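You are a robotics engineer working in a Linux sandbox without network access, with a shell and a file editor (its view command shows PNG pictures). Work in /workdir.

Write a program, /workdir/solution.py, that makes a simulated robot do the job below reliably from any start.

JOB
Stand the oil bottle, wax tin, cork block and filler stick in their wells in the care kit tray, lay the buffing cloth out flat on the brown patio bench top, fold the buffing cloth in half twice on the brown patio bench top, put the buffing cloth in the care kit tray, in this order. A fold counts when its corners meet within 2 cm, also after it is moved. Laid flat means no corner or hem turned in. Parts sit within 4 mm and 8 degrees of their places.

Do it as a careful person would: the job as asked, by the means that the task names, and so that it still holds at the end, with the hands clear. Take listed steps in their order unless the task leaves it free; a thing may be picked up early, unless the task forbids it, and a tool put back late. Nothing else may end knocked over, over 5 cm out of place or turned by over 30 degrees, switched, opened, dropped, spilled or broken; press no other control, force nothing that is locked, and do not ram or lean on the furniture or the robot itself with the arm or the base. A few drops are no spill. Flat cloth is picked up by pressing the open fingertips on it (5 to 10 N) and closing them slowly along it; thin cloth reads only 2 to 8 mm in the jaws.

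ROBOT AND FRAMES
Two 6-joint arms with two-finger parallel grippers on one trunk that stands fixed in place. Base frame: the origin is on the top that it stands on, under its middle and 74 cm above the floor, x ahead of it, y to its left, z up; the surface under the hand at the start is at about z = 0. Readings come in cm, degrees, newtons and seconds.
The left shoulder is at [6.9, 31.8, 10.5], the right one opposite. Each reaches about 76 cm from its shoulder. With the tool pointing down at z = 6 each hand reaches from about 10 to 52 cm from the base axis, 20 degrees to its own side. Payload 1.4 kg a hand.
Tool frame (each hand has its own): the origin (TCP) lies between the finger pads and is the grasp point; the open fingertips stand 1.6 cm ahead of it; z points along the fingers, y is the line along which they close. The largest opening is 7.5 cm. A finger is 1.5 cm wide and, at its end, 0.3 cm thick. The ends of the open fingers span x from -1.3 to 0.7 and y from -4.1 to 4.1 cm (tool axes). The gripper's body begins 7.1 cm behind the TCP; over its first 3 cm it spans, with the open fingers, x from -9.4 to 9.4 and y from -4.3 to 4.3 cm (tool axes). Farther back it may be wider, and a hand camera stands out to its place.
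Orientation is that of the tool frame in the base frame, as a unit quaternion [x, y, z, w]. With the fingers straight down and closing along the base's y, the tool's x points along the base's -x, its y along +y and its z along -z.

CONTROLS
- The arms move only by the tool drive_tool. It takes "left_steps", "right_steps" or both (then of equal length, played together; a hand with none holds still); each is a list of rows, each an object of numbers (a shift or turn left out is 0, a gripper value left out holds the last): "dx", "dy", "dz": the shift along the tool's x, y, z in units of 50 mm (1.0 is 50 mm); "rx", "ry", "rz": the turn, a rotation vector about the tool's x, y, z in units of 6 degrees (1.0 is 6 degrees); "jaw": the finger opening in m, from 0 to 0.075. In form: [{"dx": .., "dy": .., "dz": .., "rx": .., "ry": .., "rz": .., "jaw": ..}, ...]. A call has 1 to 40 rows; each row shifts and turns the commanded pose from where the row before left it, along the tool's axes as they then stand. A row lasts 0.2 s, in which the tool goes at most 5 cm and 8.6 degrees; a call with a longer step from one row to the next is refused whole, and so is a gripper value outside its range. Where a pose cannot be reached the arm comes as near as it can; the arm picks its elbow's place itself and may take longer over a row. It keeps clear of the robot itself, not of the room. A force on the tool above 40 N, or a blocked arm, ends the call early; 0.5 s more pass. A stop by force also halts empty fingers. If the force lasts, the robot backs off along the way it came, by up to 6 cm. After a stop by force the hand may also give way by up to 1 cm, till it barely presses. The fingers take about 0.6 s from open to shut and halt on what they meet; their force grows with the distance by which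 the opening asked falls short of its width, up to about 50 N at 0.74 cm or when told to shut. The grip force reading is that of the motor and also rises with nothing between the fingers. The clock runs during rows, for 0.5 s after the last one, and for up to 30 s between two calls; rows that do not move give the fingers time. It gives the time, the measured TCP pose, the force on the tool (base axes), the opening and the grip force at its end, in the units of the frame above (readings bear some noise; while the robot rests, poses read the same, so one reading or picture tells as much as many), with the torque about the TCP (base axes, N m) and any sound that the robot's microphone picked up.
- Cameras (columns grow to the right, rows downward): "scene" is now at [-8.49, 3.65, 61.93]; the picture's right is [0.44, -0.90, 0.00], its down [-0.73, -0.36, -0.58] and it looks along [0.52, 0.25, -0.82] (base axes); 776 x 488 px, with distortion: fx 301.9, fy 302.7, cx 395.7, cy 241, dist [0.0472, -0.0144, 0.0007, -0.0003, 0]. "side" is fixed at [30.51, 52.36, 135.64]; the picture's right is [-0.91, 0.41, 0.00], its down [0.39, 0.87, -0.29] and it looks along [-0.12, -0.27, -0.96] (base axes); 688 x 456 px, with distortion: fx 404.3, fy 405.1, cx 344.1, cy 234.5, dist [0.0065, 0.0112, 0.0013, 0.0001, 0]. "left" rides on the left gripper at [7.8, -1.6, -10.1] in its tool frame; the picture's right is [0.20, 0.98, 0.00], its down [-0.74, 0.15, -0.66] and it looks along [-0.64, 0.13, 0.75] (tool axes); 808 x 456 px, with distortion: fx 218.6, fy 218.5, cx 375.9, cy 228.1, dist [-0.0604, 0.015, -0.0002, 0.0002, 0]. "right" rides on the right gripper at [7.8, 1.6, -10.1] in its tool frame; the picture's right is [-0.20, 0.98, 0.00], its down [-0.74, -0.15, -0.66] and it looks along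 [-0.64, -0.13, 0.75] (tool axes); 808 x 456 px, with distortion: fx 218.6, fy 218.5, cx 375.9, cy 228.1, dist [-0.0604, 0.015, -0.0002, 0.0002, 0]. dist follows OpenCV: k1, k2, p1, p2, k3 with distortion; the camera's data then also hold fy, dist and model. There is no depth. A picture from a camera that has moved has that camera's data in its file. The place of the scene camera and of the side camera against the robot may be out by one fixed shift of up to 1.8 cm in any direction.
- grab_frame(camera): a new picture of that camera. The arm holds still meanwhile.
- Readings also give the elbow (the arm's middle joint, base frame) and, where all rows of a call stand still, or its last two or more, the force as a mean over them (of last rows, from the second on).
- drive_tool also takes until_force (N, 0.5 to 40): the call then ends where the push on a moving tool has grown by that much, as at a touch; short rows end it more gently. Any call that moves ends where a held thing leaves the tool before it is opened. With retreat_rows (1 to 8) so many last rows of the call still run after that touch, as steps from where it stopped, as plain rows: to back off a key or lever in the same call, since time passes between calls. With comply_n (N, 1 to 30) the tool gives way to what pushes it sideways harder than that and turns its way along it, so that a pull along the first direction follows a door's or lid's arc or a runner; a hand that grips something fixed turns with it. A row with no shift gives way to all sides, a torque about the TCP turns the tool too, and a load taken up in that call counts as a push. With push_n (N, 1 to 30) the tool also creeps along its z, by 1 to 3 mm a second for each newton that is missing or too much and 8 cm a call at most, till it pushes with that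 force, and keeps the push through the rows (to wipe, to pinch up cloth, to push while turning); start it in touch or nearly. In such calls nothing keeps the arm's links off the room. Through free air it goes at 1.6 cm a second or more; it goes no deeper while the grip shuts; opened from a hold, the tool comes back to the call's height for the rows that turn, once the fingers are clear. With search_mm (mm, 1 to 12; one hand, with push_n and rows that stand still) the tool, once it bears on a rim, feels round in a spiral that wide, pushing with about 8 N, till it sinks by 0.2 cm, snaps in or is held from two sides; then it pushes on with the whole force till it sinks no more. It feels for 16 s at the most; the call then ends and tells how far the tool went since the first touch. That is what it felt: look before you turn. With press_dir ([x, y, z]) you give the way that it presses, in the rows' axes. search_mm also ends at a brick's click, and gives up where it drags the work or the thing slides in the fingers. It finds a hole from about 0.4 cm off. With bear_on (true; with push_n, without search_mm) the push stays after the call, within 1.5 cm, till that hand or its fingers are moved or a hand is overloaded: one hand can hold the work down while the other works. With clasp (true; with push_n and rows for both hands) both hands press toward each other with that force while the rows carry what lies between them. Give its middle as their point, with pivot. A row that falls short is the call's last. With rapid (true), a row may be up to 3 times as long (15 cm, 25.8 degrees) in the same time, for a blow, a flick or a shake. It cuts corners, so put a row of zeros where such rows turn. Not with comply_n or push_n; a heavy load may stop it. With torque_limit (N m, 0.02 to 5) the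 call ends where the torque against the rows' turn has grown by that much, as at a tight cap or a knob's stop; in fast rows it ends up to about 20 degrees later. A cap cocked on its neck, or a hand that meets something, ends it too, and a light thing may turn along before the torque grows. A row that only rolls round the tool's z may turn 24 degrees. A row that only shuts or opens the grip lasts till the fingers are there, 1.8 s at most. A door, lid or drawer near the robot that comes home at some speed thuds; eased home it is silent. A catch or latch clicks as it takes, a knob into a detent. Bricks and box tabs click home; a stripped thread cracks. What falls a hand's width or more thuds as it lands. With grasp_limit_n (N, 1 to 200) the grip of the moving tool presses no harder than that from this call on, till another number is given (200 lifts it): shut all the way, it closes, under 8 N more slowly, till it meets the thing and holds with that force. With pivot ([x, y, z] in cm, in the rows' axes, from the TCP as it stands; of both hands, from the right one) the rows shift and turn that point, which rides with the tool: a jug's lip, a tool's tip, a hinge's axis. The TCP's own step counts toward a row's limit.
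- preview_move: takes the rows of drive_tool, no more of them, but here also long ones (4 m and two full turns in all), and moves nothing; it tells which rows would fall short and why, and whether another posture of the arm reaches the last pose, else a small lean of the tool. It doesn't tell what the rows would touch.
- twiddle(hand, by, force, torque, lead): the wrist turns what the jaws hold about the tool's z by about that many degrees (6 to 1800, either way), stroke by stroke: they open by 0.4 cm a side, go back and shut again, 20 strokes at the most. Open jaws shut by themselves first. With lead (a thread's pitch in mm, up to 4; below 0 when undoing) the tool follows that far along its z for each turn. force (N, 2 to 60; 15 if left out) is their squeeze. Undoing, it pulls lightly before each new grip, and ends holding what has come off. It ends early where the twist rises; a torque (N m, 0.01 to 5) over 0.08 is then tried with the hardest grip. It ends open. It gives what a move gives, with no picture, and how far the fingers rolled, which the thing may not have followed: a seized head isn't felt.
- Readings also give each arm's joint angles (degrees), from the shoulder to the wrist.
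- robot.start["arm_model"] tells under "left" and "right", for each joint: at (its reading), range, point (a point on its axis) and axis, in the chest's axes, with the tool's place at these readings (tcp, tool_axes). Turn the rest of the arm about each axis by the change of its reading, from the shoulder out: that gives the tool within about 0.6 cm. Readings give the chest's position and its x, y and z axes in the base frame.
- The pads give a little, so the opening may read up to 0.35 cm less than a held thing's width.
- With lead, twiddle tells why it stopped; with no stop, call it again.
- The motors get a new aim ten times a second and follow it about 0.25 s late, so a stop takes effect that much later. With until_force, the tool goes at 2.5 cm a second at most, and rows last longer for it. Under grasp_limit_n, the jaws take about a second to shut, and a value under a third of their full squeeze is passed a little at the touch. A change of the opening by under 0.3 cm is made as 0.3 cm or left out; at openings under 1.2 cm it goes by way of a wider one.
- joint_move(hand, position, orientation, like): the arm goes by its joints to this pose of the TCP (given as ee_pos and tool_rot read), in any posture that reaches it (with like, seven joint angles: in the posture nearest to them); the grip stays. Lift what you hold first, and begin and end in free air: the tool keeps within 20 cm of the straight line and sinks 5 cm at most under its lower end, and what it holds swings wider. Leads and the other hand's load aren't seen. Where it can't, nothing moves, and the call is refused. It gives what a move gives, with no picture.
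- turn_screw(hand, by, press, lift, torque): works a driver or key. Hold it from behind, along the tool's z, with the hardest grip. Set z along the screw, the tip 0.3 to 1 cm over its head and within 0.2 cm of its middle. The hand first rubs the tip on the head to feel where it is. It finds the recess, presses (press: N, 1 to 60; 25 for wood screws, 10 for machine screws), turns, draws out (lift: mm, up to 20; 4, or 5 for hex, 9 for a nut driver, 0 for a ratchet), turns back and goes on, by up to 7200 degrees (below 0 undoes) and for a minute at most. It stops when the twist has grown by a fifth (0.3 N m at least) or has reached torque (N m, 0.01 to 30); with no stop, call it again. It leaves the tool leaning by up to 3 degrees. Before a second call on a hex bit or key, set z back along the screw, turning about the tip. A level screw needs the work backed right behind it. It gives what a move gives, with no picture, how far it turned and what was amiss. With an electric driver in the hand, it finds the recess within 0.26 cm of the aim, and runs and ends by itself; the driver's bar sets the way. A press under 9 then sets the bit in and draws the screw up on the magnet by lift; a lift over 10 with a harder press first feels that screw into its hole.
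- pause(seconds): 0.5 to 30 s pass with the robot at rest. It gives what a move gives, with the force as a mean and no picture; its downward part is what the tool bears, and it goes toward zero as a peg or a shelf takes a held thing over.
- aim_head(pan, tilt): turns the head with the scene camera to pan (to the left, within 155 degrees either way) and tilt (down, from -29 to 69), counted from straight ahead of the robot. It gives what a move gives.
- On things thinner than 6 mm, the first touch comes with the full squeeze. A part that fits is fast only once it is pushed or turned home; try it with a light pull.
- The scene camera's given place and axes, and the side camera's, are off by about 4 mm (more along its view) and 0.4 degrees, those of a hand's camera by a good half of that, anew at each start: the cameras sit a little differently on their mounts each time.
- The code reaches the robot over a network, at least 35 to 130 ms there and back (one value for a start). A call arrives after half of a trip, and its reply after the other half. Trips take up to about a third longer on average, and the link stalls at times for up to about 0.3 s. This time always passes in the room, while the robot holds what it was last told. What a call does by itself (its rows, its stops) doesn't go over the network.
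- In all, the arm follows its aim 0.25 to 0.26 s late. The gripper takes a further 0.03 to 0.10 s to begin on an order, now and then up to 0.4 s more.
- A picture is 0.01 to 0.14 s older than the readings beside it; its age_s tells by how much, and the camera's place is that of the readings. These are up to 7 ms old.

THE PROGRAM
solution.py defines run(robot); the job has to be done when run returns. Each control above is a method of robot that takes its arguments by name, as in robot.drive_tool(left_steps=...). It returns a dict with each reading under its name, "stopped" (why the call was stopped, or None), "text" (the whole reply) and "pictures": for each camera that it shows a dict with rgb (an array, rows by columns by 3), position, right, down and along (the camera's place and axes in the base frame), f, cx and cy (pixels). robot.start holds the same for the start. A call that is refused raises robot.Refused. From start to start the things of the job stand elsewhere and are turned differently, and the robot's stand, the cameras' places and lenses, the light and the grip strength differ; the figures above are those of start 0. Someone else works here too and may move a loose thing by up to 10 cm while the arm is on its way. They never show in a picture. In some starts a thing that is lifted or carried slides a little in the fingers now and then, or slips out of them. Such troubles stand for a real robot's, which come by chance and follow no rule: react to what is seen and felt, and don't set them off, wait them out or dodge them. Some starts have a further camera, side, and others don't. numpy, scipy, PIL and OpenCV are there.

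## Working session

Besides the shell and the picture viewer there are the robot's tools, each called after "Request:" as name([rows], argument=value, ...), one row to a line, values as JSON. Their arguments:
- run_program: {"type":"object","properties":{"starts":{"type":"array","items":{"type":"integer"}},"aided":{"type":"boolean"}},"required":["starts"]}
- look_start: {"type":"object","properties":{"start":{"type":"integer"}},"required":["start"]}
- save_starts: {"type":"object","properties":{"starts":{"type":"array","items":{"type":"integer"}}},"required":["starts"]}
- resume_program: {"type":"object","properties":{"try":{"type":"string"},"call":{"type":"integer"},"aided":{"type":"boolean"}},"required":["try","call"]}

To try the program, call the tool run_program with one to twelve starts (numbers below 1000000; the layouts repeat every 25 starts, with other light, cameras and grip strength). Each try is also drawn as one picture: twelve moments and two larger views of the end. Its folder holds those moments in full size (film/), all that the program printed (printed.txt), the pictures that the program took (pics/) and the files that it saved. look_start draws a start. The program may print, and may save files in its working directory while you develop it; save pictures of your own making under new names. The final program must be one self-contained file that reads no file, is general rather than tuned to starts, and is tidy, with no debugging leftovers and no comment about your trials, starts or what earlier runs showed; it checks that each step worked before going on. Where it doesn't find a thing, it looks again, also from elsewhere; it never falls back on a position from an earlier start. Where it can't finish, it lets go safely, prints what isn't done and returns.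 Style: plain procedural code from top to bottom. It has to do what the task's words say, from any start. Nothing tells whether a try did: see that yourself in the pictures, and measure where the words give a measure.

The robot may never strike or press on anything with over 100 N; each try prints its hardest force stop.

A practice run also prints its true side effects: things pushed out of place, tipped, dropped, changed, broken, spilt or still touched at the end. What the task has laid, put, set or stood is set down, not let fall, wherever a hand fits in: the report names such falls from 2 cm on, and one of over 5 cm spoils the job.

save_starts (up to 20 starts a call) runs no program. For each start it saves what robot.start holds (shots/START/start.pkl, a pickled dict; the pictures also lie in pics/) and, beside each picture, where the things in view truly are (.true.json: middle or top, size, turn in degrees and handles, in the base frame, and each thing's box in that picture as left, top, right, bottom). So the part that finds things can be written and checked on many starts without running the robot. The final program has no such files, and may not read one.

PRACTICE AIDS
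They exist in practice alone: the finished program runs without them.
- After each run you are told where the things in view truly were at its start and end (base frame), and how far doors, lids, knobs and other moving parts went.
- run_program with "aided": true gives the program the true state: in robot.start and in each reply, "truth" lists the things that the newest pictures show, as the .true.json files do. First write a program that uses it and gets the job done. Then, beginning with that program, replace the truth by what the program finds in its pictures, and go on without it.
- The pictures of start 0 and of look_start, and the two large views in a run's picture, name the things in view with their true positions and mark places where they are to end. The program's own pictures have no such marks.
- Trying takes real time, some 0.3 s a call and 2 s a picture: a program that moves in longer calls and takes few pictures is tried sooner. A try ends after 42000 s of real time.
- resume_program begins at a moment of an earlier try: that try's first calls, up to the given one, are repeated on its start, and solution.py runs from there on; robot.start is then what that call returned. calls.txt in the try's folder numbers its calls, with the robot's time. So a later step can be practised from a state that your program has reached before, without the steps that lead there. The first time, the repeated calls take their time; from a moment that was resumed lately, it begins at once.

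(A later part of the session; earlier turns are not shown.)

Request:
run_program(starts=[173,174,175,176,177,178,179,180,181,182,183,184], aided=true)

```text
start 173: the program ran to its end; ended at 1538 s after 705 calls; force stops 0; side effects: none; picture: runs/203_start173/film.png
truly, at the start (base frame, cm): worktop oil bottle middle [56.2, 26.8, 5.2], turned 71.0 degrees; wax tin middle [47.1, -12.1, 1.9], turned 107.0 degrees; cork block middle [56.1, 3.4, 1.9], turned -117.0 degrees; filler stick middle [54.0, 31.9, 3.4], turned 68.0 degrees; buffing cloth middle [14.9, 65.5, 2.0], its own corners [[26.7, 67.2, 0.3], [15.8, 70.1, 0.1], [1.7, 70.9, 0.1], [11.6, 57.3, 0.3]], 22% lying open; brown patio bench top top [27.0, -15.0, 0.0], turned -90.0 degrees; care kit tray top [28.6, 17.0, 0.6], turned -90.0 degrees
truly, at the end (base frame, cm): worktop oil bottle middle [44.6, 8.2, 5.8], turned 71.0 degrees; wax tin middle [44.5, 14.6, 2.5], turned -110.0 degrees; cork block middle [44.8, 22.0, 2.5], turned -89.0 degrees; filler stick middle [44.7, 26.9, 4.0], turned 70.0 degrees; buffing cloth middle [36.6, -16.9, 0.2], its own corners [[54.3, -34.2, 0.1], [19.1, -34.4, 0.6], [18.7, 0.5, 0.1], [53.8, 0.8, 0.1]], 98% lying open; brown patio bench top top [27.0, -15.0, 0.0], turned -90.0 degrees; care kit tray top [28.6, 17.0, 0.6], turned -90.0 degrees; care kit carton middle [4.5, -61.0, 5.5], turned 96.0 degrees

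start 174: the program ran to its end; ended at 1534 s after 720 calls; force stops 0; side effects: none; picture: runs/203_start174/film.png
truly, at the start (base frame, cm): worktop oil bottle middle [54.7, 29.2, 5.2], turned -97.0 degrees; wax tin middle [45.8, -1.0, 1.9], turned -179.0 degrees; cork block middle [54.8, 21.9, 1.9], turned -2.0 degrees; filler stick middle [47.0, 41.5, 3.4], turned 55.0 degrees; buffing cloth middle [11.0, 64.0, 1.9], its own corners [[24.6, 66.7, 0.4], [12.7, 69.8, 0.1], [1.0, 72.3, 0.1], [6.3, 52.1, 0.1]], 24% lying open; brown patio bench top top [27.0, -15.0, 0.0], turned -90.0 degrees; care kit tray top [28.6, 17.0, 0.6], turned -90.0 degrees
truly, at the end (base frame, cm): worktop oil bottle middle [44.6, 8.2, 5.8], turned -132.0 degrees; wax tin middle [44.9, 14.6, 2.5], turned 132.0 degrees; cork block middle [44.7, 21.9, 2.5], turned 90.0 degrees; filler stick middle [44.8, 26.9, 4.0], turned 31.0 degrees; buffing cloth middle [28.3, 16.9, 1.0], its own corners [[20.2, 8.3, 0.7], [19.5, 8.9, 2.1], [19.5, 8.4, 1.3], [20.9, 8.7, 1.6]], 26% lying open; brown patio bench top top [27.0, -15.0, 0.0], turned -90.0 degrees; care kit tray top [28.5, 17.0, 0.6], turned -90.0 degrees; care kit carton middle [4.5, -61.0, 5.5], turned 96.0 degrees

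start 175: the program ran to its end; ended at 902 s after 465 calls; force stops 0; side effects: none; picture: runs/203_start175/film.png
truly, at the start (base frame, cm): worktop oil bottle middle [53.2, 29.5, 5.2], turned -67.0 degrees; wax tin middle [45.4, -4.7, 1.9], turned -56.0 degrees; cork block middle [54.7, 11.2, 1.9], turned -75.0 degrees; filler stick middle [42.1, 34.7, 3.4], turned 131.0 degrees; buffing cloth middle [10.1, 65.9, 2.1], its own corners [[22.6, 69.8, 0.1], [10.0, 71.5, 0.1], [-2.6, 70.9, 0.1], [6.6, 54.9, 0.1]], 23% lying open; brown patio bench top top [27.0, -15.0, 0.0], turned -90.0 degrees; care kit tray top [28.6, 17.0, 0.6], turned -90.0 degrees
truly, at the end (base frame, cm): worktop oil bottle middle [44.5, 8.3, 5.8], turned -103.0 degrees; wax tin middle [44.5, 14.8, 2.5], turned -80.0 degrees; cork block middle [44.6, 22.1, 2.5], turned 90.0 degrees; filler stick middle [44.6, 26.9, 4.0], turned 121.0 degrees; buffing cloth middle [28.3, 17.8, 1.3], its own corners [[20.5, 9.5, 0.7], [18.7, 10.3, 0.8], [20.2, 8.8, 1.6], [20.6, 10.2, 1.0]], 25% lying open; brown patio bench top top [27.0, -15.0, 0.0], turned -90.0 degrees; care kit tray top [28.5, 17.0, 0.6], turned -90.0 degrees; care kit carton middle [4.5, -61.0, 5.5], turned 96.0 degrees

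start 176: the program ran to its end; ended at 921 s after 463 calls; force stops 0; side effects: none; picture: runs/203_start176/film.png
truly, at the start (base frame, cm): worktop oil bottle middle [59.1, 11.1, 5.2], turned -168.0 degrees; wax tin middle [54.7, -4.2, 1.9], turned 46.0 degrees; cork block middle [46.4, 34.6, 1.9], turned -96.0 degrees; filler stick middle [58.2, 31.2, 3.4], turned 170.0 degrees; buffing cloth middle [6.2, 59.4, 2.0], its own corners [[18.7, 62.2, 0.4], [6.0, 64.0, 0.1], [-6.5, 63.4, 0.1], [1.7, 49.3, 0.1]], 21% lying open; brown patio bench top top [27.0, -15.0, 0.0], turned -90.0 degrees; care kit tray top [28.6, 17.0, 0.6], turned -90.0 degrees; care kit tray middle [32.5, 17.0, 1.8], turned 90.0 degrees
truly, at the end (base frame, cm): worktop oil bottle middle [44.7, 8.1, 5.8], turned 168.0 degrees; wax tin middle [44.7, 14.8, 2.5], turned 81.0 degrees; cork block middle [44.8, 22.0, 2.5], turned -90.0 degrees; filler stick middle [44.8, 26.8, 4.0], turned 146.0 degrees; buffing cloth middle [28.7, 17.3, 1.2], its own corners [[21.2, 8.5, 0.8], [20.2, 9.5, 0.7], [20.5, 9.0, 1.5], [19.8, 9.9, 0.7]], 25% lying open; brown patio bench top top [27.0, -15.0, 0.0], turned -90.0 degrees; care kit tray top [28.5, 17.0, 0.6], turned -90.0 degrees; care kit carton middle [4.5, -61.0, 5.5], turned 96.0 degrees

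start 177: the program ran to its end; ended at 1308 s after 637 calls; force stops 0; side effects: none; picture: runs/203_start177/film.png
truly, at the start (base frame, cm): worktop oil bottle middle [55.1, 28.2, 5.2], turned -165.0 degrees; wax tin middle [38.1, -0.2, 1.9], turned 90.0 degrees; cork block middle [55.9, 15.9, 1.9], turned -34.0 degrees; filler stick middle [47.9, 39.7, 3.4], turned 169.0 degrees; buffing cloth middle [3.6, 62.9, 2.3], its own corners [[15.2, 65.5, 0.2], [3.1, 68.2, 0.1], [-8.2, 65.7, -0.8], [-0.4, 55.2, 0.1]], 18% lying open; brown patio bench top top [27.0, -15.0, 0.0], turned -90.0 degrees; care kit tray top [28.6, 17.0, 0.6], turned -90.0 degrees
truly, at the end (base frame, cm): worktop oil bottle middle [44.5, 8.3, 5.8], turned 146.0 degrees; wax tin middle [44.5, 14.8, 2.5], turned 99.0 degrees; cork block middle [44.7, 22.1, 2.5], turned -90.0 degrees; filler stick middle [44.6, 26.8, 4.0], turned 156.0 degrees; buffing cloth middle [28.9, 16.5, 1.0], its own corners [[21.1, 7.6, 0.7], [22.1, 7.4, 0.9], [19.6, 8.4, 0.7], [20.0, 8.5, 1.3]], 26% lying open; brown patio bench top top [27.0, -15.0, 0.0], turned -90.0 degrees; care kit tray top [28.5, 17.0, 0.6], turned -90.0 degrees; care kit carton middle [4.5, -61.0, 5.5], turned 96.0 degrees; care kit tray middle [32.5, 17.0, 1.8], turned 90.0 degrees

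start 178: the program ran to its end; ended at 1441 s after 699 calls; force stops 1, the hardest at 44 N; side effects: none; picture: runs/203_start178/film.png
truly, at the start (base frame, cm): worktop oil bottle middle [55.5, 34.7, 5.2], turned 19.0 degrees; wax tin middle [54.6, 17.0, 1.9], turned 84.0 degrees; cork block middle [43.9, -9.1, 1.9], turned 10.0 degrees; filler stick middle [51.9, 7.6, 3.4], turned 30.0 degrees; buffing cloth middle [12.0, 70.8, 2.0], its own corners [[25.5, 74.9, 0.3], [13.2, 75.7, 0.1], [1.7, 78.3, 0.1], [7.1, 63.5, 0.3]], 24% lying open; brown patio bench top top [27.0, -10.0, 0.0], turned -90.0 degrees; care kit tray top [28.6, 22.0, 0.6], turned -90.0 degrees; care kit tray middle [32.5, 22.0, 1.8], turned 90.0 degrees; care kit carton middle [4.5, -56.0, 5.5], turned 96.0 degrees
truly, at the end (base frame, cm): worktop oil bottle middle [44.6, 13.2, 5.8], turned -29.0 degrees; wax tin middle [44.9, 19.6, 2.5], turned 83.0 degrees; cork block middle [44.6, 27.0, 2.5], turned 90.0 degrees; filler stick middle [44.6, 31.9, 4.0], turned 30.0 degrees; buffing cloth middle [27.8, 23.3, 1.1], its own corners [[19.1, 15.4, 1.0], [19.5, 14.8, 0.7], [20.5, 14.4, 1.1], [18.7, 15.5, 0.7]], 26% lying open; brown patio bench top top [27.0, -10.0, 0.0], turned -90.0 degrees; care kit tray top [28.6, 22.0, 0.6], turned -90.0 degrees; care kit carton middle [4.5, -56.0, 5.5], turned 96.0 degrees; care kit tray middle [32.5, 22.0, 1.8], turned 90.0 degrees; unit leg carton middle [-10.5, -90.0, 8.0], turned 82.0 degrees

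start 179: the program ran to its end; ended at 1005 s after 491 calls; force stops 0; side effects: none; picture: runs/203_start179/film.png
truly, at the start (base frame, cm): worktop oil bottle middle [46.5, -9.8, 5.2], turned 160.0 degrees; wax tin middle [53.8, 25.9, 1.9], turned -67.0 degrees; cork block middle [53.7, 37.6, 1.9], turned -82.0 degrees; filler stick middle [37.2, 40.2, 3.4], turned 32.0 degrees; buffing cloth middle [5.6, 63.0, 1.8], its own corners [[18.3, 65.6, 0.3], [6.0, 67.8, 0.1], [-6.3, 68.9, 0.1], [0.5, 50.2, 0.1]], 23% lying open; brown patio bench top top [27.0, -15.0, 0.0], turned -90.0 degrees; care kit tray top [28.6, 17.0, 0.6], turned -90.0 degrees; care kit tray middle [32.5, 17.0, 1.8], turned 90.0 degrees
truly, at the end (base frame, cm): worktop oil bottle middle [44.6, 8.1, 5.8], turned 162.0 degrees; wax tin middle [44.7, 14.8, 2.5], turned -118.0 degrees; cork block middle [44.7, 22.0, 2.5], turned -90.0 degrees; filler stick middle [44.6, 26.9, 4.0], turned 20.0 degrees; buffing cloth middle [28.2, 17.5, 1.1], its own corners [[19.4, 9.6, 0.9], [20.2, 9.1, 0.8], [20.3, 8.9, 0.7], [19.8, 9.7, 1.2]], 26% lying open; brown patio bench top top [27.0, -15.0, 0.0], turned -90.0 degrees; care kit tray top [28.5, 17.0, 0.6], turned -90.0 degrees; care kit carton middle [4.5, -61.0, 5.5], turned 96.0 degrees

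start 180: the program ran to its end; ended at 921 s after 452 calls; force stops 0; side effects: none; picture: runs/203_start180/film.png
truly, at the start (base frame, cm): worktop oil bottle middle [50.2, 34.7, 5.2], turned 119.0 degrees; wax tin middle [39.8, -10.5, 1.9], turned -20.0 degrees; cork block middle [54.2, 0.0, 1.9], turned 137.0 degrees; filler stick middle [59.3, 22.9, 3.4], turned 0.0 degrees; buffing cloth middle [9.4, 66.1, 2.1], its own corners [[22.5, 68.5, 0.4], [10.2, 70.7, 0.1], [-3.1, 69.0, 0.1], [5.3, 56.1, 0.1]], 20% lying open; brown patio bench top top [27.0, -15.0, 0.0], turned -90.0 degrees; care kit tray top [28.6, 17.0, 0.6], turned -90.0 degrees; care kit tray middle [32.5, 17.0, 1.8], turned 90.0 degrees
truly, at the end (base frame, cm): worktop oil bottle middle [44.6, 8.2, 5.8], turned 49.0 degrees; wax tin middle [44.7, 14.7, 2.5], turned -17.0 degrees; cork block middle [44.6, 22.0, 2.5], turned -91.0 degrees; filler stick middle [44.8, 26.8, 4.0], turned -12.0 degrees; buffing cloth middle [28.2, 16.1, 1.0], its own corners [[20.7, 6.9, 0.9], [20.5, 6.8, 0.7], [18.8, 9.7, 1.2], [19.2, 8.1, 1.7]], 27% lying open; brown patio bench top top [27.0, -15.0, 0.0], turned -90.0 degrees; care kit tray top [28.5, 17.0, 0.6], turned -90.0 degrees; care kit carton middle [4.5, -61.0, 5.5], turned 96.0 degrees

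start 181: the program ran to its end; ended at 1536 s after 713 calls; force stops 0; side effects: none; picture: runs/203_start181/film.png
truly, at the start (base frame, cm): worktop oil bottle middle [33.8, 31.9, 5.2], turned 75.0 degrees; wax tin middle [50.3, 11.6, 1.9], turned 68.0 degrees; cork block middle [42.0, -11.5, 1.9], turned 112.0 degrees; filler stick middle [48.8, 24.8, 3.4], turned 80.0 degrees; buffing cloth middle [7.4, 60.4, 2.1], its own corners [[20.1, 64.6, 0.2], [7.4, 65.3, 0.1], [-5.5, 65.3, 0.1], [2.8, 50.8, 0.1]], 21% lying open; brown patio bench top top [22.0, -20.0, 0.0], turned -90.0 degrees; care kit tray top [23.6, 12.0, 0.6], turned -90.0 degrees; care kit tray middle [27.5, 12.0, 1.8], turned 90.0 degrees
truly, at the end (base frame, cm): worktop oil bottle middle [39.6, 3.3, 5.8], turned 30.0 degrees; wax tin middle [39.7, 9.7, 2.5], turned 44.0 degrees; cork block middle [39.8, 17.0, 2.5], turned -90.0 degrees; filler stick middle [39.6, 21.9, 4.0], turned 8.0 degrees; buffing cloth middle [36.1, -21.4, 0.5], its own corners [[42.7, -1.7, 0.1], [21.0, -6.9, 0.2], [26.6, -40.9, 0.2], [48.9, -36.3, 0.1]], 64% lying open; brown patio bench top top [22.0, -20.0, 0.0], turned -90.0 degrees; care kit tray top [23.6, 12.0, 0.6], turned -90.0 degrees; care kit carton middle [-0.5, -66.0, 5.5], turned 96.0 degrees

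start 182: the program ran to its end; ended at 970 s after 469 calls; force stops 0; side effects: none; picture: runs/203_start182/film.png
truly, at the start (base frame, cm): worktop oil bottle middle [53.2, 27.9, 5.2], turned 9.0 degrees; wax tin middle [52.4, -5.6, 1.9], turned 126.0 degrees; cork block middle [53.3, 14.3, 1.9], turned -157.0 degrees; filler stick middle [44.9, 38.1, 3.4], turned -67.0 degrees; buffing cloth middle [13.4, 66.2, 1.8], its own corners [[26.0, 69.8, 0.3], [13.4, 71.7, 0.1], [-0.5, 70.2, 0.1], [9.1, 59.8, 0.4]], 25% lying open; brown patio bench top top [27.0, -15.0, 0.0], turned -90.0 degrees; care kit tray top [28.6, 17.0, 0.6], turned -90.0 degrees
truly, at the end (base frame, cm): worktop oil bottle middle [44.6, 8.2, 5.8], turned -27.0 degrees; wax tin middle [44.6, 14.7, 2.5], turned -150.0 degrees; cork block middle [44.7, 22.1, 2.5], turned -90.0 degrees; filler stick middle [44.6, 26.7, 4.0], turned -79.0 degrees; buffing cloth middle [28.0, 15.6, 1.1], its own corners [[20.0, 5.9, 0.7], [19.8, 8.6, 1.3], [19.4, 8.7, 1.0], [20.0, 6.1, 0.9]], 27% lying open; brown patio bench top top [27.0, -15.0, 0.0], turned -90.0 degrees; care kit tray top [28.5, 17.0, 0.6], turned -90.0 degrees; care kit carton middle [4.5, -61.0, 5.5], turned 96.0 degrees; care kit tray middle [32.5, 17.0, 1.8], turned 90.0 degrees

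start 183: the program ran to its end; ended at 1147 s after 541 calls; force stops 0; side effects: none; picture: runs/203_start183/film.png
truly, at the start (base frame, cm): worktop oil bottle middle [42.6, 29.3, 5.2], turned 31.0 degrees; wax tin middle [42.1, -13.8, 1.9], turned 126.0 degrees; cork block middle [50.9, 5.6, 1.9], turned 99.0 degrees; filler stick middle [49.2, 17.9, 3.4], turned 178.0 degrees; buffing cloth middle [1.6, 58.6, 2.2], its own corners [[14.3, 62.4, 0.4], [2.4, 64.9, 0.1], [-9.1, 63.7, 0.1], [-3.6, 49.6, 0.1]], 21% lying open; brown patio bench top top [22.0, -20.0, 0.0], turned -90.0 degrees; care kit tray top [23.6, 12.0, 0.6], turned -90.0 degrees; care kit tray middle [27.5, 12.0, 1.8], turned 90.0 degrees
truly, at the end (base frame, cm): worktop oil bottle middle [39.5, 3.4, 5.8], turned -78.0 degrees; wax tin middle [39.7, 9.7, 2.5], turned 127.0 degrees; cork block middle [39.6, 16.9, 2.5], turned -90.0 degrees; filler stick middle [39.7, 21.9, 4.0], turned -170.0 degrees; buffing cloth middle [22.4, 11.6, 1.2], its own corners [[14.6, 3.9, 0.9], [14.4, 3.4, 0.7], [13.1, 4.0, 1.4], [13.1, 4.4, 0.7]], 25% lying open; brown patio bench top top [22.0, -20.0, 0.0], turned -90.0 degrees; care kit tray top [23.5, 12.0, 0.6], turned -90.0 degrees; care kit carton middle [-0.5, -66.0, 5.5], turned 96.0 degrees

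start 184: the program ran to its end; ended at 1546 s after 727 calls; force stops 0; side effects: none; picture: runs/203_start184/film.png
truly, at the start (base frame, cm): worktop oil bottle middle [54.4, 25.4, 5.2], turned -25.0 degrees; wax tin middle [54.9, 18.1, 1.9], turned 95.0 degrees; cork block middle [43.8, -7.7, 1.9], turned 152.0 degrees; filler stick middle [58.6, 31.2, 3.4], turned -152.0 degrees; buffing cloth middle [13.7, 60.1, 1.9], its own corners [[26.6, 63.6, 0.1], [14.1, 66.2, 0.1], [3.9, 66.8, 0.1], [7.7, 51.4, 0.2]], 22% lying open; brown patio bench top top [27.0, -15.0, 0.0], turned -90.0 degrees; care kit tray top [28.6, 17.0, 0.6], turned -90.0 degrees; care kit tray middle [32.5, 17.0, 1.8], turned 90.0 degrees
truly, at the end (base frame, cm): worktop oil bottle middle [44.7, 8.3, 5.8], turned -36.0 degrees; wax tin middle [44.9, 14.6, 2.5], turned 59.0 degrees; cork block middle [44.7, 22.0, 2.5], turned -91.0 degrees; filler stick middle [44.6, 26.9, 4.0], turned -172.0 degrees; buffing cloth middle [36.8, -17.4, 0.2], its own corners [[19.3, -0.1, 0.9], [19.3, -34.6, 0.1], [53.9, -35.0, 0.5], [53.1, -0.5, 0.1]], 97% lying open; brown patio bench top top [27.0, -15.0, 0.0], turned -90.0 degrees; care kit tray top [28.6, 17.0, 0.6], turned -90.0 degrees; care kit carton middle [4.5, -61.0, 5.5], turned 96.0 degrees
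```

```bash
cd /workdir/dev; python3 sum2.py 203
```

```text
== 203_start173 !<the tray isn't where it was> parts@404.6 0.22 0.26 IN 0.53 OUT 0.72 IN 0.79 OUT 0.9 IN 0.86 turned0.74 turned0.77 IN 0.91(g2=0.7,s0.5) turned0.85 turned0.83 IN 0.98(g0=1.2,s-0.9) 0.98(g0=1.1,s-0.8) 0.99(g0=1.0,s-0.8) FOLD[475]0.8/1.0 FOLD[483]0.8/0.9 FOLD[491]0.7/0.9 FOLD[499]0.7/0.9 FOLD[507]0.7/0.9 !<right hand out of reach, approached as far as th> 0.51 IN 0.48 OUT 0.28 IN 0.37 OUT 0.91(g2=1.4,s1.9) IN 0.92(g2=1.6,s1.6) turned0.89 turned0.87 IN 0.98(g0=0.7,s-0.2)     if name=='flat' and job.reading['time']>LIMIT[0]: log(s); raise KeyError('time') KeyError: 'time'
== 203_start174 parts@351.2 0.24 0.38 OUT 0.39 IN 0.96(g2=0.8,s1.1) 0.98(g3=0.7,s0.6) FOLD[310]0.9/4.1 FOLD[318]0.9/4.0 FOLD[326]1.0/4.0 FOLD[387]1.4 !<the fold has come out askew> 0.26 IN !<the arms would meet> 0.15 OUT 0.24 IN 0.97(g1=2.2,s0.5) turned0.94(g0=2.3,s-0.5) turned0.91(g0=2.2,s-1.1) IN 0.96(g0=1.5,s-0.8) turned0.97(g1=1.7,s1.1) turned0.96(g1=1.5,s0.9) IN 0.99(g1=1.5,s1.2) turned0.93(g0=2.0,s-0.0) IN 0.98(g0=1.1,s-0.5) 0.98(g0=1.1,s-0.5) FOLD[594]0.5/1.5 FOLD[602]0.4/1.5 FOLD[610]0.4/1.6 FOLD[618]0.5/1.6 FOLD[679]1.9 STOW[681]1.9 STOW[689]2.1 STOW[697]2.0 STOW[720]1.7
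== 203_start175 parts@292.2 0.23 0.28 OUT 0.4 IN 0.7 OUT 0.83 IN 0.87 turned0.84 IN 1.0(g3=0.6,s0.3) FOLD[347]1.5/1.5 FOLD[355]1.4/1.5 FOLD[416]1.5 STOW[418]1.5 STOW[426]1.4 STOW[434]1.9 STOW[442]2.3 STOW[465]2.3
== 203_start176 parts@300.6 0.21 0.3 OUT 0.36 IN 0.62 OUT 0.86 IN 0.89 turned0.77 turned0.71 IN 0.98(g0=0.9,s-0.0) FOLD[353]1.6/1.7 FOLD[361]1.6/1.8 FOLD[422]2.1 STOW[424]2.1 STOW[432]2.1 STOW[440]2.1 STOW[463]2.0
== 203_start177 parts@305.1 0.18 0.42 OUT !<left hand out of reach, approached as far as the> 0.21 OUT 0.35 IN 0.95(g1=2.8,s2.4) turned0.94(g0=3.3,s-2.0) turned0.94(g0=2.7,s-2.0) IN 0.99(g0=0.9,s-0.7) 0.99(g0=0.9,s-0.6) FOLD[338]1.3/2.2 FOLD[346]1.4/2.2 !<right hand out of reach, approached as far as th> 0.5 IN 0.48 OUT 0.92(g2=0.6,s2.2) IN 0.93(g0=0.6,s1.4) turned0.85 turned0.9 IN 0.98(g0=0.9,s-0.6) 0.98(g0=0.8,s-0.6) FOLD[527]0.7/1.5 FOLD[535]0.7/1.4 FOLD[543]0.8/1.4 FOLD[604]3.1 STOW[606]3.1 STOW[614]3.0 STOW[637]2.7
== 203_start178 parts@257.6 0.24 0.29 OUT 0.38 IN 0.39 OUT 0.39 IN 0.72 OUT 0.95(g1=4.0,s1.7) IN 0.98(g0=0.7,s0.7) 0.99(g0=0.7,s-0.1) FOLD[350]0.9/1.3 FOLD[358]1.0/1.2 FOLD[366]0.9/1.0 FOLD[374]0.9/1.0 FOLD[382]0.9/0.9 FOLD[390]0.9/0.9 !<the halved cloth doesn't turn as it should> 0.51 IN 0.42 OUT 0.32 IN !<(left hand): the force on the tool passed its li> 0.94(g2=0.9,s0.9) 0.96(g2=0.9,s0.4) !<the cloth isn't held by its middle> 0.68 OUT 0.96(g2=1.0,s0.2) FOLD[573]0.7/1.4 FOLD[581]0.7/1.3 FOLD[589]0.7/1.2 FOLD[650]2.0 STOW[652]2.0 STOW[660]2.0 STOW[668]2.1 STOW[676]2.1 STOW[699]2.1
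== 203_start179 parts@255.8 0.23 0.29 OUT 0.33 IN 0.29 OUT 0.4 IN 0.66 OUT 0.53 IN 0.82 turned0.78 turned0.71 IN 0.97(g1=1.2,s0.4) FOLD[373]0.2/0.8 FOLD[381]0.3/0.7 FOLD[389]0.3/0.8 FOLD[450]0.9 STOW[452]0.9 STOW[460]0.8 STOW[468]0.9 STOW[491]1.2
== 203_start180 parts@313.0 0.2 0.38 OUT 0.53 IN 0.87 turned0.9 turned0.89 IN 0.89 turned0.76 turned0.7 IN 0.98(g3=0.8,s0.1) FOLD[350]0.5/0.6 FOLD[358]0.5/0.6 FOLD[419]1.8 STOW[421]1.8 STOW[429]1.9 STOW[452]3.4
== 203_start181 parts@323.7 0.21 0.33 OUT 0.31 IN 0.28 IN 0.7 OUT 0.77 IN 0.85 turned0.85 turned0.85 IN 0.96(g2=1.9,s-1.9) turned0.92(g1=2.0,s-1.7) turned0.92(g2=2.6,s-1.6) IN 0.95(g3=1.0,s0.1) moved0.95(g2=0.8,s0.0) !<the cloth isn't held by its middle> 0.64 OUT 0.92(g1=0.8,s-0.6) IN 0.97(g3=0.8,s0.3) moved0.96(g0=0.6,s-0.1) !<the cloth isn't held by its middle> 0.67 IN 0.96(g3=0.8,s0.4) moved0.96(g3=0.7,s0.3) !<the cloth isn't held by its middle> 0.66 IN 0.96(g0=0.8,s0.5) 0.99(g0=0.7,s0.1) moved0.97(g0=0.9,s0.1) !<the cloth isn't held by its middle> 0.64 IN 0.97(g0=0.7,s0.6) 0.98(g0=0.7,s-0.0) moved0.97(g0=0.9,s0.0) !<the cloth isn't held by its middle> 0.64     if name=='flat' and job.reading['time']>LIMIT[0]: log(s); raise KeyError('time') KeyError: 'time'
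== 203_start182 parts@302.8 0.25 0.34 OUT 0.41 OUT !<the left hand can't reach [ 50.2 -11.3   4.4]> 0.41 IN 0.91(g1=5.6,s0.2) turned0.8 turned0.78 IN 0.91(g2=0.9,s2.5) turned0.91(g1=1.9,s-0.6) turned0.9 IN 0.99(g0=0.5,s-0.4) FOLD[350]0.4/0.8 FOLD[358]0.4/0.9 FOLD[419]1.5 STOW[422]1.5 STOW[430]1.5 STOW[438]1.5 STOW[446]1.5 STOW[469]2.9
== 203_start183 parts@323.6 0.21 0.28 OUT !<left hand out of reach, approached as far as the> !<left hand out of reach, approached as far as the> 0.28 IN 0.31 OUT 0.32 OUT 0.41 IN 0.85 turned0.83 turned0.86 IN 0.91(g1=1.8,s2.0) turned0.77 turned0.77 IN 0.97(g0=0.7,s0.6) 0.98(g0=0.8,s0.3) moved0.99(g0=0.7,s0.1) FOLD[439]0.6/2.0 FOLD[447]0.6/2.0 FOLD[508]2.1 STOW[510]2.1 STOW[518]1.6 STOW[541]1.6
== 203_start184 parts@302.8 0.22 0.28 OUT 0.34 IN 0.66 OUT 0.77 IN 0.98(g0=0.7,s-0.7) 0.98(g0=0.7,s-0.7) 0.98(g0=0.6,s-0.6) FOLD[347]0.4/2.3 FOLD[355]0.3/2.3 FOLD[416]3.3 !<the fold has come out askew> 0.28 IN !<the arms would meet> 0.21 OUT 0.52 IN 0.39 OUT 0.43 IN 0.44 TURN_ROUND 0.45 OUT 0.54 IN 0.61 OUT 0.7 IN 0.69 OUT !<right hand out of reach, approached as far as th> 0.68 OUT 0.87 IN 0.96(g1=2.3,s2.3) turned0.88 turned0.9 IN 0.97(g0=2.0,s-0.7)     if name=='flat' and job.reading['time']>LIMIT[0]: log(s); raise KeyError('time') KeyError: 'time'
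```

```bash
cd /workdir/dev; for s in 174 175 176 177 178 179 180 182 183 184; do echo "== $s"; grep -h "^#\|overhang\|excess\|arch" ../runs/203_start$s/log.txt | cut -c1-190 | grep -v "^# in\|^# deep\|^# swept" | tail -11; done
```

```text
== 174
# end    B [ 53.2 -30.5   0.1] rel [0.6 0.2 0.2] [-0.3 -0.9  0.1] [ 0.2 -1.   0.2] MAX 1.4 | held-tip [ 2.9  2.5 -7.1] [ 3.4  2.4 -7. ] z 7.3 w [1.57, 1.34] 
  arch [ 0.3  -0.78  0.26] 0.53
# open   B [ 58.6 -28.6   0.1] rel [-0.9  0.7  1.1] [-33.8   0.8   0.8] [-33.6   0.7   0. ] MAX 33.8 | held-tip [-5.9  0.7 -1.7] [-5.7  0.6 -2.5] z 2.6 w [4.58, 4.48] 
  excess 4.17
  overhang 2.84
# shut   B [ 58.6 -28.6   0.1] rel [-0.9  0.7  1.1] [-35.4   2.    2.3] [-35.1   1.7   1.5] MAX 35.5 | held-tip [-2.7 -2.5  0.7] [-2.4 -2.8 -0.1] z 1.7 w [4.54, 0.26] 
# lshut  B [ 58.2 -28.4   0.1] rel [-0.9  0.7  1.1] [-35.1   1.8   2.3] [-34.8   1.6   1.6] MAX 35.2 | held-tip [-2.7 -2.5  0.7] [-2.4 -2.7  0. ] z 1.7 w [0.74, 0.26] 
# arc    B [ 55.  -29.7   0.1] rel [-1.   0.7  1.1] [-18.    3.3  15.1] [-19.    3.6  15.2] MAX 24.6 | held-tip [ 0.4 -1.6  4. ] [-0.6 -1.3  4.1] z 11.2 w [0.26, 0.26] 
# arc    B [ 55.  -29.7   0.1] rel [-1.   0.7  1.1] [-4.6  1.6 10.1] [-4.8  2.1 10.6] MAX 11.8 | held-tip [ 2.5 -0.8  3.5] [ 2.3 -0.3  4. ] z 6.7 w [0.26, 0.26] 
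# arc    B [ 55.3 -29.7   0.1] rel [-1.   0.7  1.1] [-1.1  1.1  4.9] [-1.1  1.6  5.3] MAX 5.6 | held-tip [ 2.8 -0.7  3.1] [ 2.8 -0.2  3.5] z 1.9 w [0.26, 0.26] 
# end    B [ 55.3 -29.7   0.1] rel [-1.   0.7  1. ] [-0.3 -0.7  0.8] [-0.3 -0.3  1.9] MAX 1.9 | held-tip [ 3.9  3.4 -6.3] [ 3.9  3.8 -5.2] z 7.2 w [1.57, 1.44] 
== 175
  arch [-0.93 -0.42  0.21] 0.7
# open   B [ 57.5 -29.6   0.1] rel [-0.9  0.4  1.2] [-34.1   1.    0.1] [-34.8   2.4   0.1] MAX 34.9 | held-tip [-6.4  0.9 -2.3] [-7.1  2.3 -2.3] z 2.5 w [4.59, 4.48] 
  excess 3.24
  overhang 2.79
# shut   B [ 57.4 -29.6   0.1] rel [-0.9  0.3  1.2] [-35.    2.    1.9] [-35.8   3.    1.8] MAX 36.0 | held-tip [-2.5 -3.2  0.4] [-3.3 -2.2  0.3] z 1.6 w [4.59, 0.24] 
# lshut  B [ 56.1 -28.6   0.1] rel [-0.9  0.3  1.2] [-33.9   1.4   1.7] [-34.6   2.2   2.3] MAX 34.7 | held-tip [-2.6 -2.8  0.3] [-3.3 -2.   0.9] z 1.5 w [0.38, 0.24] 
# arc    B [ 53.8 -29.6   0.1] rel [-1.   0.3  1.2] [-19.    2.8  14.6] [-18.5   3.6  14.8] MAX 24.1 | held-tip [-1.  -1.9  3.5] [-0.5 -1.1  3.7] z 11.2 w [0.35, 0.24] 
# arc    B [ 53.8 -29.6   0.1] rel [-0.9  0.3  1.1] [-6.4  2.5 10.1] [-5.9  3.1  9.9] MAX 12.2 | held-tip [ 0.1 -0.6  3.6] [ 0.6 -0.   3.4] z 6.6 w [0.35, 0.24] 
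# arc    B [ 53.6 -29.7   0.1] rel [-0.8  0.4  1.4] [-2.   2.1  5.3] [-1.2  2.6  4.9] MAX 6.0 | held-tip [ 0.7 -0.5  3.4] [1.5 0.  3. ] z 2.0 w [0.35, 0.24] 
# end    B [ 53.6 -29.8   0.1] rel [-0.7  0.2  0.4] [ 0.  -0.7  1.1] [ 0.5 -0.2  1.2] MAX 1.5 | held-tip [ 2.7  2.9 -5.9] [ 3.2  3.4 -5.8] z 7.1 w [1.57, 1.46] 
== 176
  arch [-0.82  0.9   0.09] 0.57
# open   B [ 58.6 -28.1   0.1] rel [-1.1 -1.2  0. ] [-33.6  -0.2   1.1] [-34.8   0.4   0. ] MAX 34.8 | held-tip [-5.   1.4 -1.2] [-6.2  2.  -2.3] z 2.4 w [4.58, 4.44] 
  excess 2.95
  overhang 2.85
# shut   B [ 58.4 -28.3   0.1] rel [-1.2 -1.2  0. ] [-34.6   0.5   2.4] [-35.8   1.1   0.2] MAX 35.8 | held-tip [-1.6 -4.   0.9] [-2.8 -3.4 -1.3] z 1.6 w [4.54, 0.25] 
# lshut  B [ 57.7 -28.    0.1] rel [-1.  -1.3  0.1] [-33.9   0.3   2.4] [-35.5   1.1   0.6] MAX 35.5 | held-tip [-1.5 -4.   0.9] [-3.1 -3.2 -0.9] z 1.6 w [0.17, 0.25] 
# arc    B [ 55.  -29.    0.1] rel [-1.  -1.3  0.1] [-18.8   0.8  13.7] [-20.8   2.2  14.1] MAX 25.2 | held-tip [-0.5 -3.7  2.5] [-2.5 -2.3  2.9] z 11.3 w [0.17, 0.25] 
# arc    B [ 55.  -29.    0.1] rel [-1.  -1.3  0.1] [-6.1 -0.4  9.1] [-4.4  1.8  9.7] MAX 11.0 | held-tip [ 0.8 -3.3  2.7] [ 2.5 -1.1  3.3] z 6.5 w [0.17, 0.25] 
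# arc    B [ 55.1 -29.    0.1] rel [-1.  -1.3  0. ] [-2.3 -0.3  4.4] [-0.6  1.8  4.8] MAX 5.7 | held-tip [ 1.  -3.   2.6] [ 2.7 -0.9  3. ] z 1.9 w [0.17, 0.25] 
# end    B [ 55.4 -29.1   0.1] rel [-1.2 -1.3  0. ] [-1.4 -1.5  0. ] [ 0.1 -0.2  0.5] MAX 2.1 | held-tip [ 2.2  1.8 -6.9] [ 3.7  3.1 -6.4] z 7.0 w [1.57, 1.45] 
== 177
# lshut  B [ 56.8 -27.    0.3] rel [-0.4 -2.2  0.2] [-34.2  -0.4   2.2] [-35.4  -0.5   1.4] MAX 35.4 | held-tip [-2.3 -3.8  1.1] [-3.5 -3.9  0.3] z 1.4 w [0.23, 0.23] 
  arch [0.98 0.21 0.21] 0.68
# open   B [ 56.8 -29.5   0.1] rel [0.2 1.4 0.2] [-33.3   2.9   1.5] [-33.6   2.7   0.1] MAX 33.8 | held-tip [-5.9  1.6 -0.9] [-6.2  1.4 -2.3] z 2.5 w [4.61, 4.44] 
  excess 5.17
  overhang 2.85
# shut   B [ 56.6 -29.6   0.1] rel [0.2 1.4 0.2] [-34.8   4.    2.9] [-35.1   3.6   1.6] MAX 35.4 | held-tip [-3.2 -2.9  1.3] [-3.5 -3.3 -0. ] z 1.7 w [4.58, 0.26] 
# lshut  B [ 55.7 -29.    0.1] rel [0.3 1.4 0.2] [-33.9   3.6   3. ] [-34.3   3.5   1.5] MAX 34.7 | held-tip [-3.  -2.8  1.5] [-3.4 -2.9 -0. ] z 1.6 w [0.26, 0.26] 
# arc    B [ 52.1 -30.3   0.1] rel [0.3 1.4 0.2] [-16.5   3.8  14.5] [-18.    4.5  15. ] MAX 23.9 | held-tip [ 0.2 -2.8  3.7] [-1.3 -2.1  4.2] z 10.9 w [0.26, 0.23] 
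# arc    B [ 52.2 -30.3   0.1] rel [0.2 1.4 0.2] [-4.5  1.   8.8] [-4.6  2.3 10.3] MAX 11.5 | held-tip [ 2.3 -2.6  2.4] [ 2.2 -1.3  3.9] z 6.5 w [0.26, 0.23] 
# arc    B [ 52.6 -30.3   0.1] rel [0.2 1.4 0.2] [-1.   0.2  3.8] [-0.8  1.6  5.4] MAX 5.7 | held-tip [ 2.4 -2.6  2.1] [ 2.6 -1.2  3.7] z 1.8 w [0.26, 0.23] 
# end    B [ 53.1 -30.2   0.1] rel [0.2 1.2 0.2] [-1.3 -1.5  0. ] [-0.7 -0.8  0.6] MAX 3.1 | held-tip [ 3.1  2.  -7.3] [ 3.7  2.7 -6.7] z 7.4 w [1.57, 1.45] 
== 178
  arch [-1.39 -1.17 -0.03] 0.7
# open   B [ 58.2 -28.4   0.1] rel [0.4 1.  0.3] [-32.7  -0.4   1.7] [-33.2  -0.5   0.8] MAX 33.6 | held-tip [-5.1  0.4 -0.5] [-5.6  0.3 -1.4] z 2.3 w [4.64, 4.52] 
  excess 2.56
  overhang 2.53
# shut   B [ 57.5 -28.8   0.1] rel [0.4 1.  0.3] [-34.5   0.8   2.5] [-35.2   1.3   1.2] MAX 35.6 | held-tip [-2.  -3.   1.5] [-2.7 -2.5  0.2] z 1.1 w [4.6, 0.3] 
# lshut  B [ 56.8 -28.4   0.1] rel [0.3 1.  0.3] [-33.8   0.5   2.5] [-34.5   0.9   1.3] MAX 34.8 | held-tip [-2.  -2.9  1.5] [-2.7 -2.5  0.3] z 1.1 w [0.19, 0.3] 
# arc    B [ 53.7 -30.2   0.1] rel [0.4 1.  0.3] [-17.8   3.6  13.9] [-18.6   5.   14.6] MAX 24.2 | held-tip [ 0.2 -2.2  3.3] [-0.6 -0.8  4. ] z 10.7 w [0.19, 0.3] 
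# arc    B [ 53.7 -30.2   0.1] rel [0.4 1.  0.2] [-4.8  1.4  9.4] [-4.2  2.8  9.8] MAX 11.0 | held-tip [ 1.6 -1.6  3.1] [ 2.2 -0.2  3.5] z 6.4 w [0.15, 0.3] 
# arc    B [ 53.9 -30.4   0.1] rel [0.4 0.9 0.3] [-1.4  0.9  4.7] [-0.8  2.4  5. ] MAX 5.6 | held-tip [ 1.9 -1.6  3. ] [ 2.5 -0.1  3.3] z 1.8 w [0.15, 0.3] 
# end    B [ 53.9 -30.6   0.1] rel [0.5 1.  0.3] [-0.5 -0.7  0. ] [0.  0.1 0.3] MAX 2.0 | held-tip [ 2.7  2.8 -6.9] [ 3.2  3.6 -6.6] z 7.0 w [1.56, 1.41] 
== 179
  arch [-0.46 -0.97  0.11] 0.7
# open   B [ 57.3 -27.7   0.1] rel [-0.2  0.   0.2] [-32.9  -0.3   0.2] [-33.3  -0.3   0. ] MAX 33.3 | held-tip [-6.3  0.9 -2.1] [-6.7  0.9 -2.3] z 2.4 w [4.56, 4.43] 
  excess 3.45
  overhang 3.01
# shut   B [ 57.3 -27.7   0.1] rel [-0.2  0.   0.2] [-34.8   1.    2.5] [-35.1   0.8   1.8] MAX 35.2 | held-tip [-3.1 -2.   1.1] [-3.4 -2.2  0.4] z 1.5 w [4.54, 0.24] 
# lshut  B [ 56.5 -26.9   0.1] rel [-0.2  0.   0.2] [-34.1   0.5   2.6] [-34.4   0.3   2. ] MAX 34.5 | held-tip [-3.1 -1.8  1.3] [-3.4 -2.   0.7] z 1.4 w [0.19, 0.24] 
# arc    B [ 53.4 -28.5   0.1] rel [-0.1  0.   0.2] [-17.3   2.5  14.9] [-18.1   3.1  15.4] MAX 24.0 | held-tip [-0.1 -1.3  3.9] [-0.9 -0.7  4.4] z 11.1 w [0.19, 0.24] 
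# arc    B [ 53.4 -28.5   0.1] rel [-0.1  0.   0.2] [-4.4  1.1  9.9] [-4.6  2.  10.7] MAX 11.8 | held-tip [ 1.9 -0.8  3.4] [1.7 0.1 4.2] z 6.6 w [0.19, 0.24] 
# arc    B [ 53.4 -28.4   0.1] rel [-0.1 -0.1  0.2] [-0.8  0.8  4.8] [-0.8  1.8  5.5] MAX 5.8 | held-tip [ 2.2 -0.7  3.1] [2.2 0.3 3.8] z 1.8 w [0.19, 0.24] 
# end    B [ 53.4 -28.9   0.1] rel [-0.1 -0.1  0.1] [ 0.  -0.8  0.2] [ 0.6 -0.1  0.4] MAX 0.9 | held-tip [ 3.   3.1 -6.6] [ 3.6  3.8 -6.4] z 6.9 w [1.59, 1.46] 
== 180
  arch [ 0.31 -0.47  0.31] 0.53
# open   B [ 55.9 -29.6   0.1] rel [0.4 0.3 0.1] [-32.7   2.7   0.2] [-33.2   2.5   0. ] MAX 33.7 | held-tip [-5.5  1.1 -2.4] [-6.   0.9 -2.6] z 2.7 w [4.47, 4.51] 
  excess 3.73
  overhang 3.26
# shut   B [ 55.6 -29.9   0.1] rel [0.5 0.4 0.1] [-33.9   3.9   1.3] [-34.1   3.6   1.2] MAX 34.8 | held-tip [-3.2 -2.8 -0.3] [-3.4 -3.1 -0.4] z 1.7 w [4.45, 0.25] 
# lshut  B [ 55.2 -29.2   0.1] rel [0.5 0.4 0.1] [-33.9   3.5   1.7] [-33.9   3.3   1.6] MAX 34.6 | held-tip [-3.5 -2.6  0.2] [-3.5 -2.8  0.1] z 1.6 w [0.25, 0.25] 
# arc    B [ 52.4 -30.3   0.1] rel [0.4 0.4 0.1] [-18.2   4.4  14.5] [-19.1   3.8  14.1] MAX 24.2 | held-tip [-1.4 -1.7  3.7] [-2.3 -2.3  3.3] z 10.9 w [0.23, 0.23] 
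# arc    B [ 52.4 -30.3   0.1] rel [0.5 0.4 0.1] [-4.9  2.6  9.8] [-4.9  2.8 10.3] MAX 11.8 | held-tip [ 1.5 -1.   3.6] [ 1.5 -0.8  4.1] z 6.3 w [0.23, 0.23] 
# arc    B [ 52.4 -30.3   0.1] rel [0.4 0.4 0.1] [-1.2  1.9  4.9] [-1.   2.2  5.4] MAX 5.9 | held-tip [ 1.9 -0.9  3.2] [ 2.1 -0.6  3.7] z 1.8 w [0.23, 0.23] 
# end    B [ 52.4 -30.3   0.1] rel [0.5 0.3 0.1] [-0.3 -1.3  0.5] [ 0.  -1.1  0.6] MAX 1.8 | held-tip [ 3.4  1.8 -6.4] [ 3.7  2.  -6.3] z 7.0 w [1.64, 1.45] 
== 182
  arch [ 0.53 -1.22  0.06] 0.7
# open   B [ 58.  -29.3   0.1] rel [-0.9  0.   0.2] [-33.2   0.7   0.4] [-33.6   0.8   0. ] MAX 33.6 | held-tip [-4.6 -0.3 -1.9] [-5.  -0.2 -2.3] z 2.4 w [4.51, 4.44] 
  excess 4.12
  overhang 2.86
# shut   B [ 58.  -29.3   0.1] rel [-0.9  0.   0.2] [-35.    2.1   2.8] [-35.3   1.9   1.9] MAX 35.4 | held-tip [-1.9 -2.9  1.5] [-2.2 -3.1  0.6] z 1.4 w [4.49, 0.24] 
# lshut  B [ 57.5 -29.1   0.1] rel [-0.9  0.   0.2] [-34.6   2.    2.9] [-35.    2.2   2.5] MAX 35.2 | held-tip [-2.  -2.8  1.6] [-2.4 -2.6  1.2] z 1.4 w [0.61, 0.24] 
# arc    B [ 53.6 -30.5   0.1] rel [-0.9  0.   0.2] [-17.5   3.4  14.7] [-17.9   4.1  15.2] MAX 23.8 | held-tip [ 0.7 -2.4  3.7] [ 0.3 -1.7  4.2] z 11.1 w [0.29, 0.24] 
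# arc    B [ 53.6 -30.5   0.1] rel [-0.9  0.   0.2] [-5.1  1.6  9.7] [-4.9  2.7 10.4] MAX 11.8 | held-tip [ 2.8 -1.8  3.2] [ 3.  -0.7  3.9] z 6.6 w [0.29, 0.24] 
# arc    B [ 53.7 -30.5   0.1] rel [-0.9  0.   0.2] [-1.5  0.9  5.1] [-1.1  1.8  5.6] MAX 6.0 | held-tip [ 2.9 -1.2  3.2] [ 3.3 -0.3  3.7] z 2.0 w [0.29, 0.24] 
# end    B [ 53.7 -30.6   0.1] rel [-0.5 -0.1  0.1] [-0.7 -1.3  0.1] [-0.2 -0.7  0.4] MAX 1.5 | held-tip [ 3.8  3.  -7. ] [ 4.3  3.6 -6.7] z 7.2 w [1.6, 1.43] 
== 183
  arch [ 0.78 -0.41  0.05] 0.59
# open   B [ 56.4 -28.7   0.1] rel [0.4 0.4 0.1] [-32.    3.4   1.3] [-33.6   2.5   0.5] MAX 34.1 | held-tip [-3.9  2.3 -1. ] [-5.5  1.4 -1.8] z 2.4 w [4.56, 4.51] 
  excess 3.78
  overhang 3.38
# shut   B [ 56.  -29.    0.1] rel [0.4 0.4 0.1] [-33.5   5.1   2.5] [-34.7   3.8   0.6] MAX 35.3 | held-tip [-2.4 -0.8  1.3] [-3.6 -2.1 -0.6] z 1.3 w [4.54, 0.24] 
# lshut  B [ 55.7 -28.8   0.1] rel [0.4 0.4 0.1] [-33.3   5.    2.6] [-34.9   4.2   1. ] MAX 35.5 | held-tip [-2.3 -0.8  1.4] [-3.9 -1.6 -0.2] z 1.3 w [0.24, 0.24] 
# arc    B [ 52.6 -30.    0.1] rel [0.4 0.4 0.1] [-16.1   5.1  13.7] [-20.    4.3  12.8] MAX 24.3 | held-tip [ 1.1 -0.9  2.8] [-2.8 -1.7  1.9] z 11.0 w [0.24, 0.24] 
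# arc    B [ 52.6 -30.    0.1] rel [0.4 0.4 0.1] [-4.4  2.2  8. ] [-3.6  2.9 10.4] MAX 11.4 | held-tip [ 2.3 -1.   1.6] [ 3.1 -0.3  4. ] z 6.5 w [0.24, 0.24] 
# arc    B [ 52.6 -30.1   0.1] rel [0.4 0.4 0.1] [-1.1  1.6  2.9] [0.1 2.9 5.1] MAX 5.9 | held-tip [ 2.4 -1.1  1.2] [3.6 0.2 3.4] z 1.8 w [0.24, 0.24] 
# end    B [ 52.5 -30.3   0.1] rel [0.4 0.3 0. ] [-1.1 -0.2  0. ] [ 0.6 -0.8  1. ] MAX 2.1 | held-tip [ 2.7  2.8 -7.1] [ 4.4  2.2 -6.1] z 7.2 w [1.63, 1.44] 
== 184
  arch [-0.4  -0.    0.28] 0.7
# open   B [ 58.  -29.2   0.1] rel [-0.2  0.   0.2] [-32.5   2.1   2.4] [-33.2   0.4   0.7] MAX 33.2 | held-tip [-5.1  2.7 -0.1] [-5.8  1.  -1.8] z 2.6 w [4.56, 4.43] 
  excess 3.36
  overhang 2.67
# shut   B [ 57.8 -29.4   0.1] rel [-0.2  0.   0.2] [-33.5   3.4   3.3] [-34.1   1.3   1.1] MAX 34.1 | held-tip [-1.7 -1.2  2. ] [-2.3 -3.3 -0.2] z 1.4 w [4.59, 0.87] 
# lshut  B [ 57.6 -29.3   0.1] rel [-0.2  0.   0.2] [-33.5   3.7   3.2] [-34.3   1.8   1.2] MAX 34.4 | held-tip [-1.9 -0.8  1.9] [-2.7 -2.7 -0.1] z 1.4 w [0.23, 0.87] 
# arc    B [ 54.4 -30.8   0.1] rel [-0.3 -0.1  0.2] [-16.8   3.6  13.6] [-18.4   3.5  14.1] MAX 23.4 | held-tip [ 1.1 -2.1  2.8] [-0.5 -2.2  3.3] z 10.9 w [0.22, 0.28] 
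# arc    B [ 54.4 -30.8   0.1] rel [-0.3 -0.1  0.2] [-4.6  0.9  8.1] [-5.2  1.2  9.6] MAX 11.0 | held-tip [ 2.  -2.   1.8] [ 1.4 -1.7  3.3] z 6.4 w [0.22, 0.29] 
# arc    B [ 54.6 -31.2   0.1] rel [-0.3  0.   0.2] [-1.   0.7  3.3] [-1.4  1.1  4.8] MAX 5.1 | held-tip [ 2.1 -1.9  1.6] [ 1.7 -1.5  3.1] z 1.8 w [0.22, 0.29] 
# end    B [ 54.5 -31.5   0.1] rel [-0.2  0.   0.2] [-0.6 -3.2  0. ] [-0.9 -3.   0.3] MAX 3.3 | held-tip [ 2.6 -0.1 -6.9] [ 2.3  0.1 -6.6] z 7.0 w [1.62, 1.39] 
```

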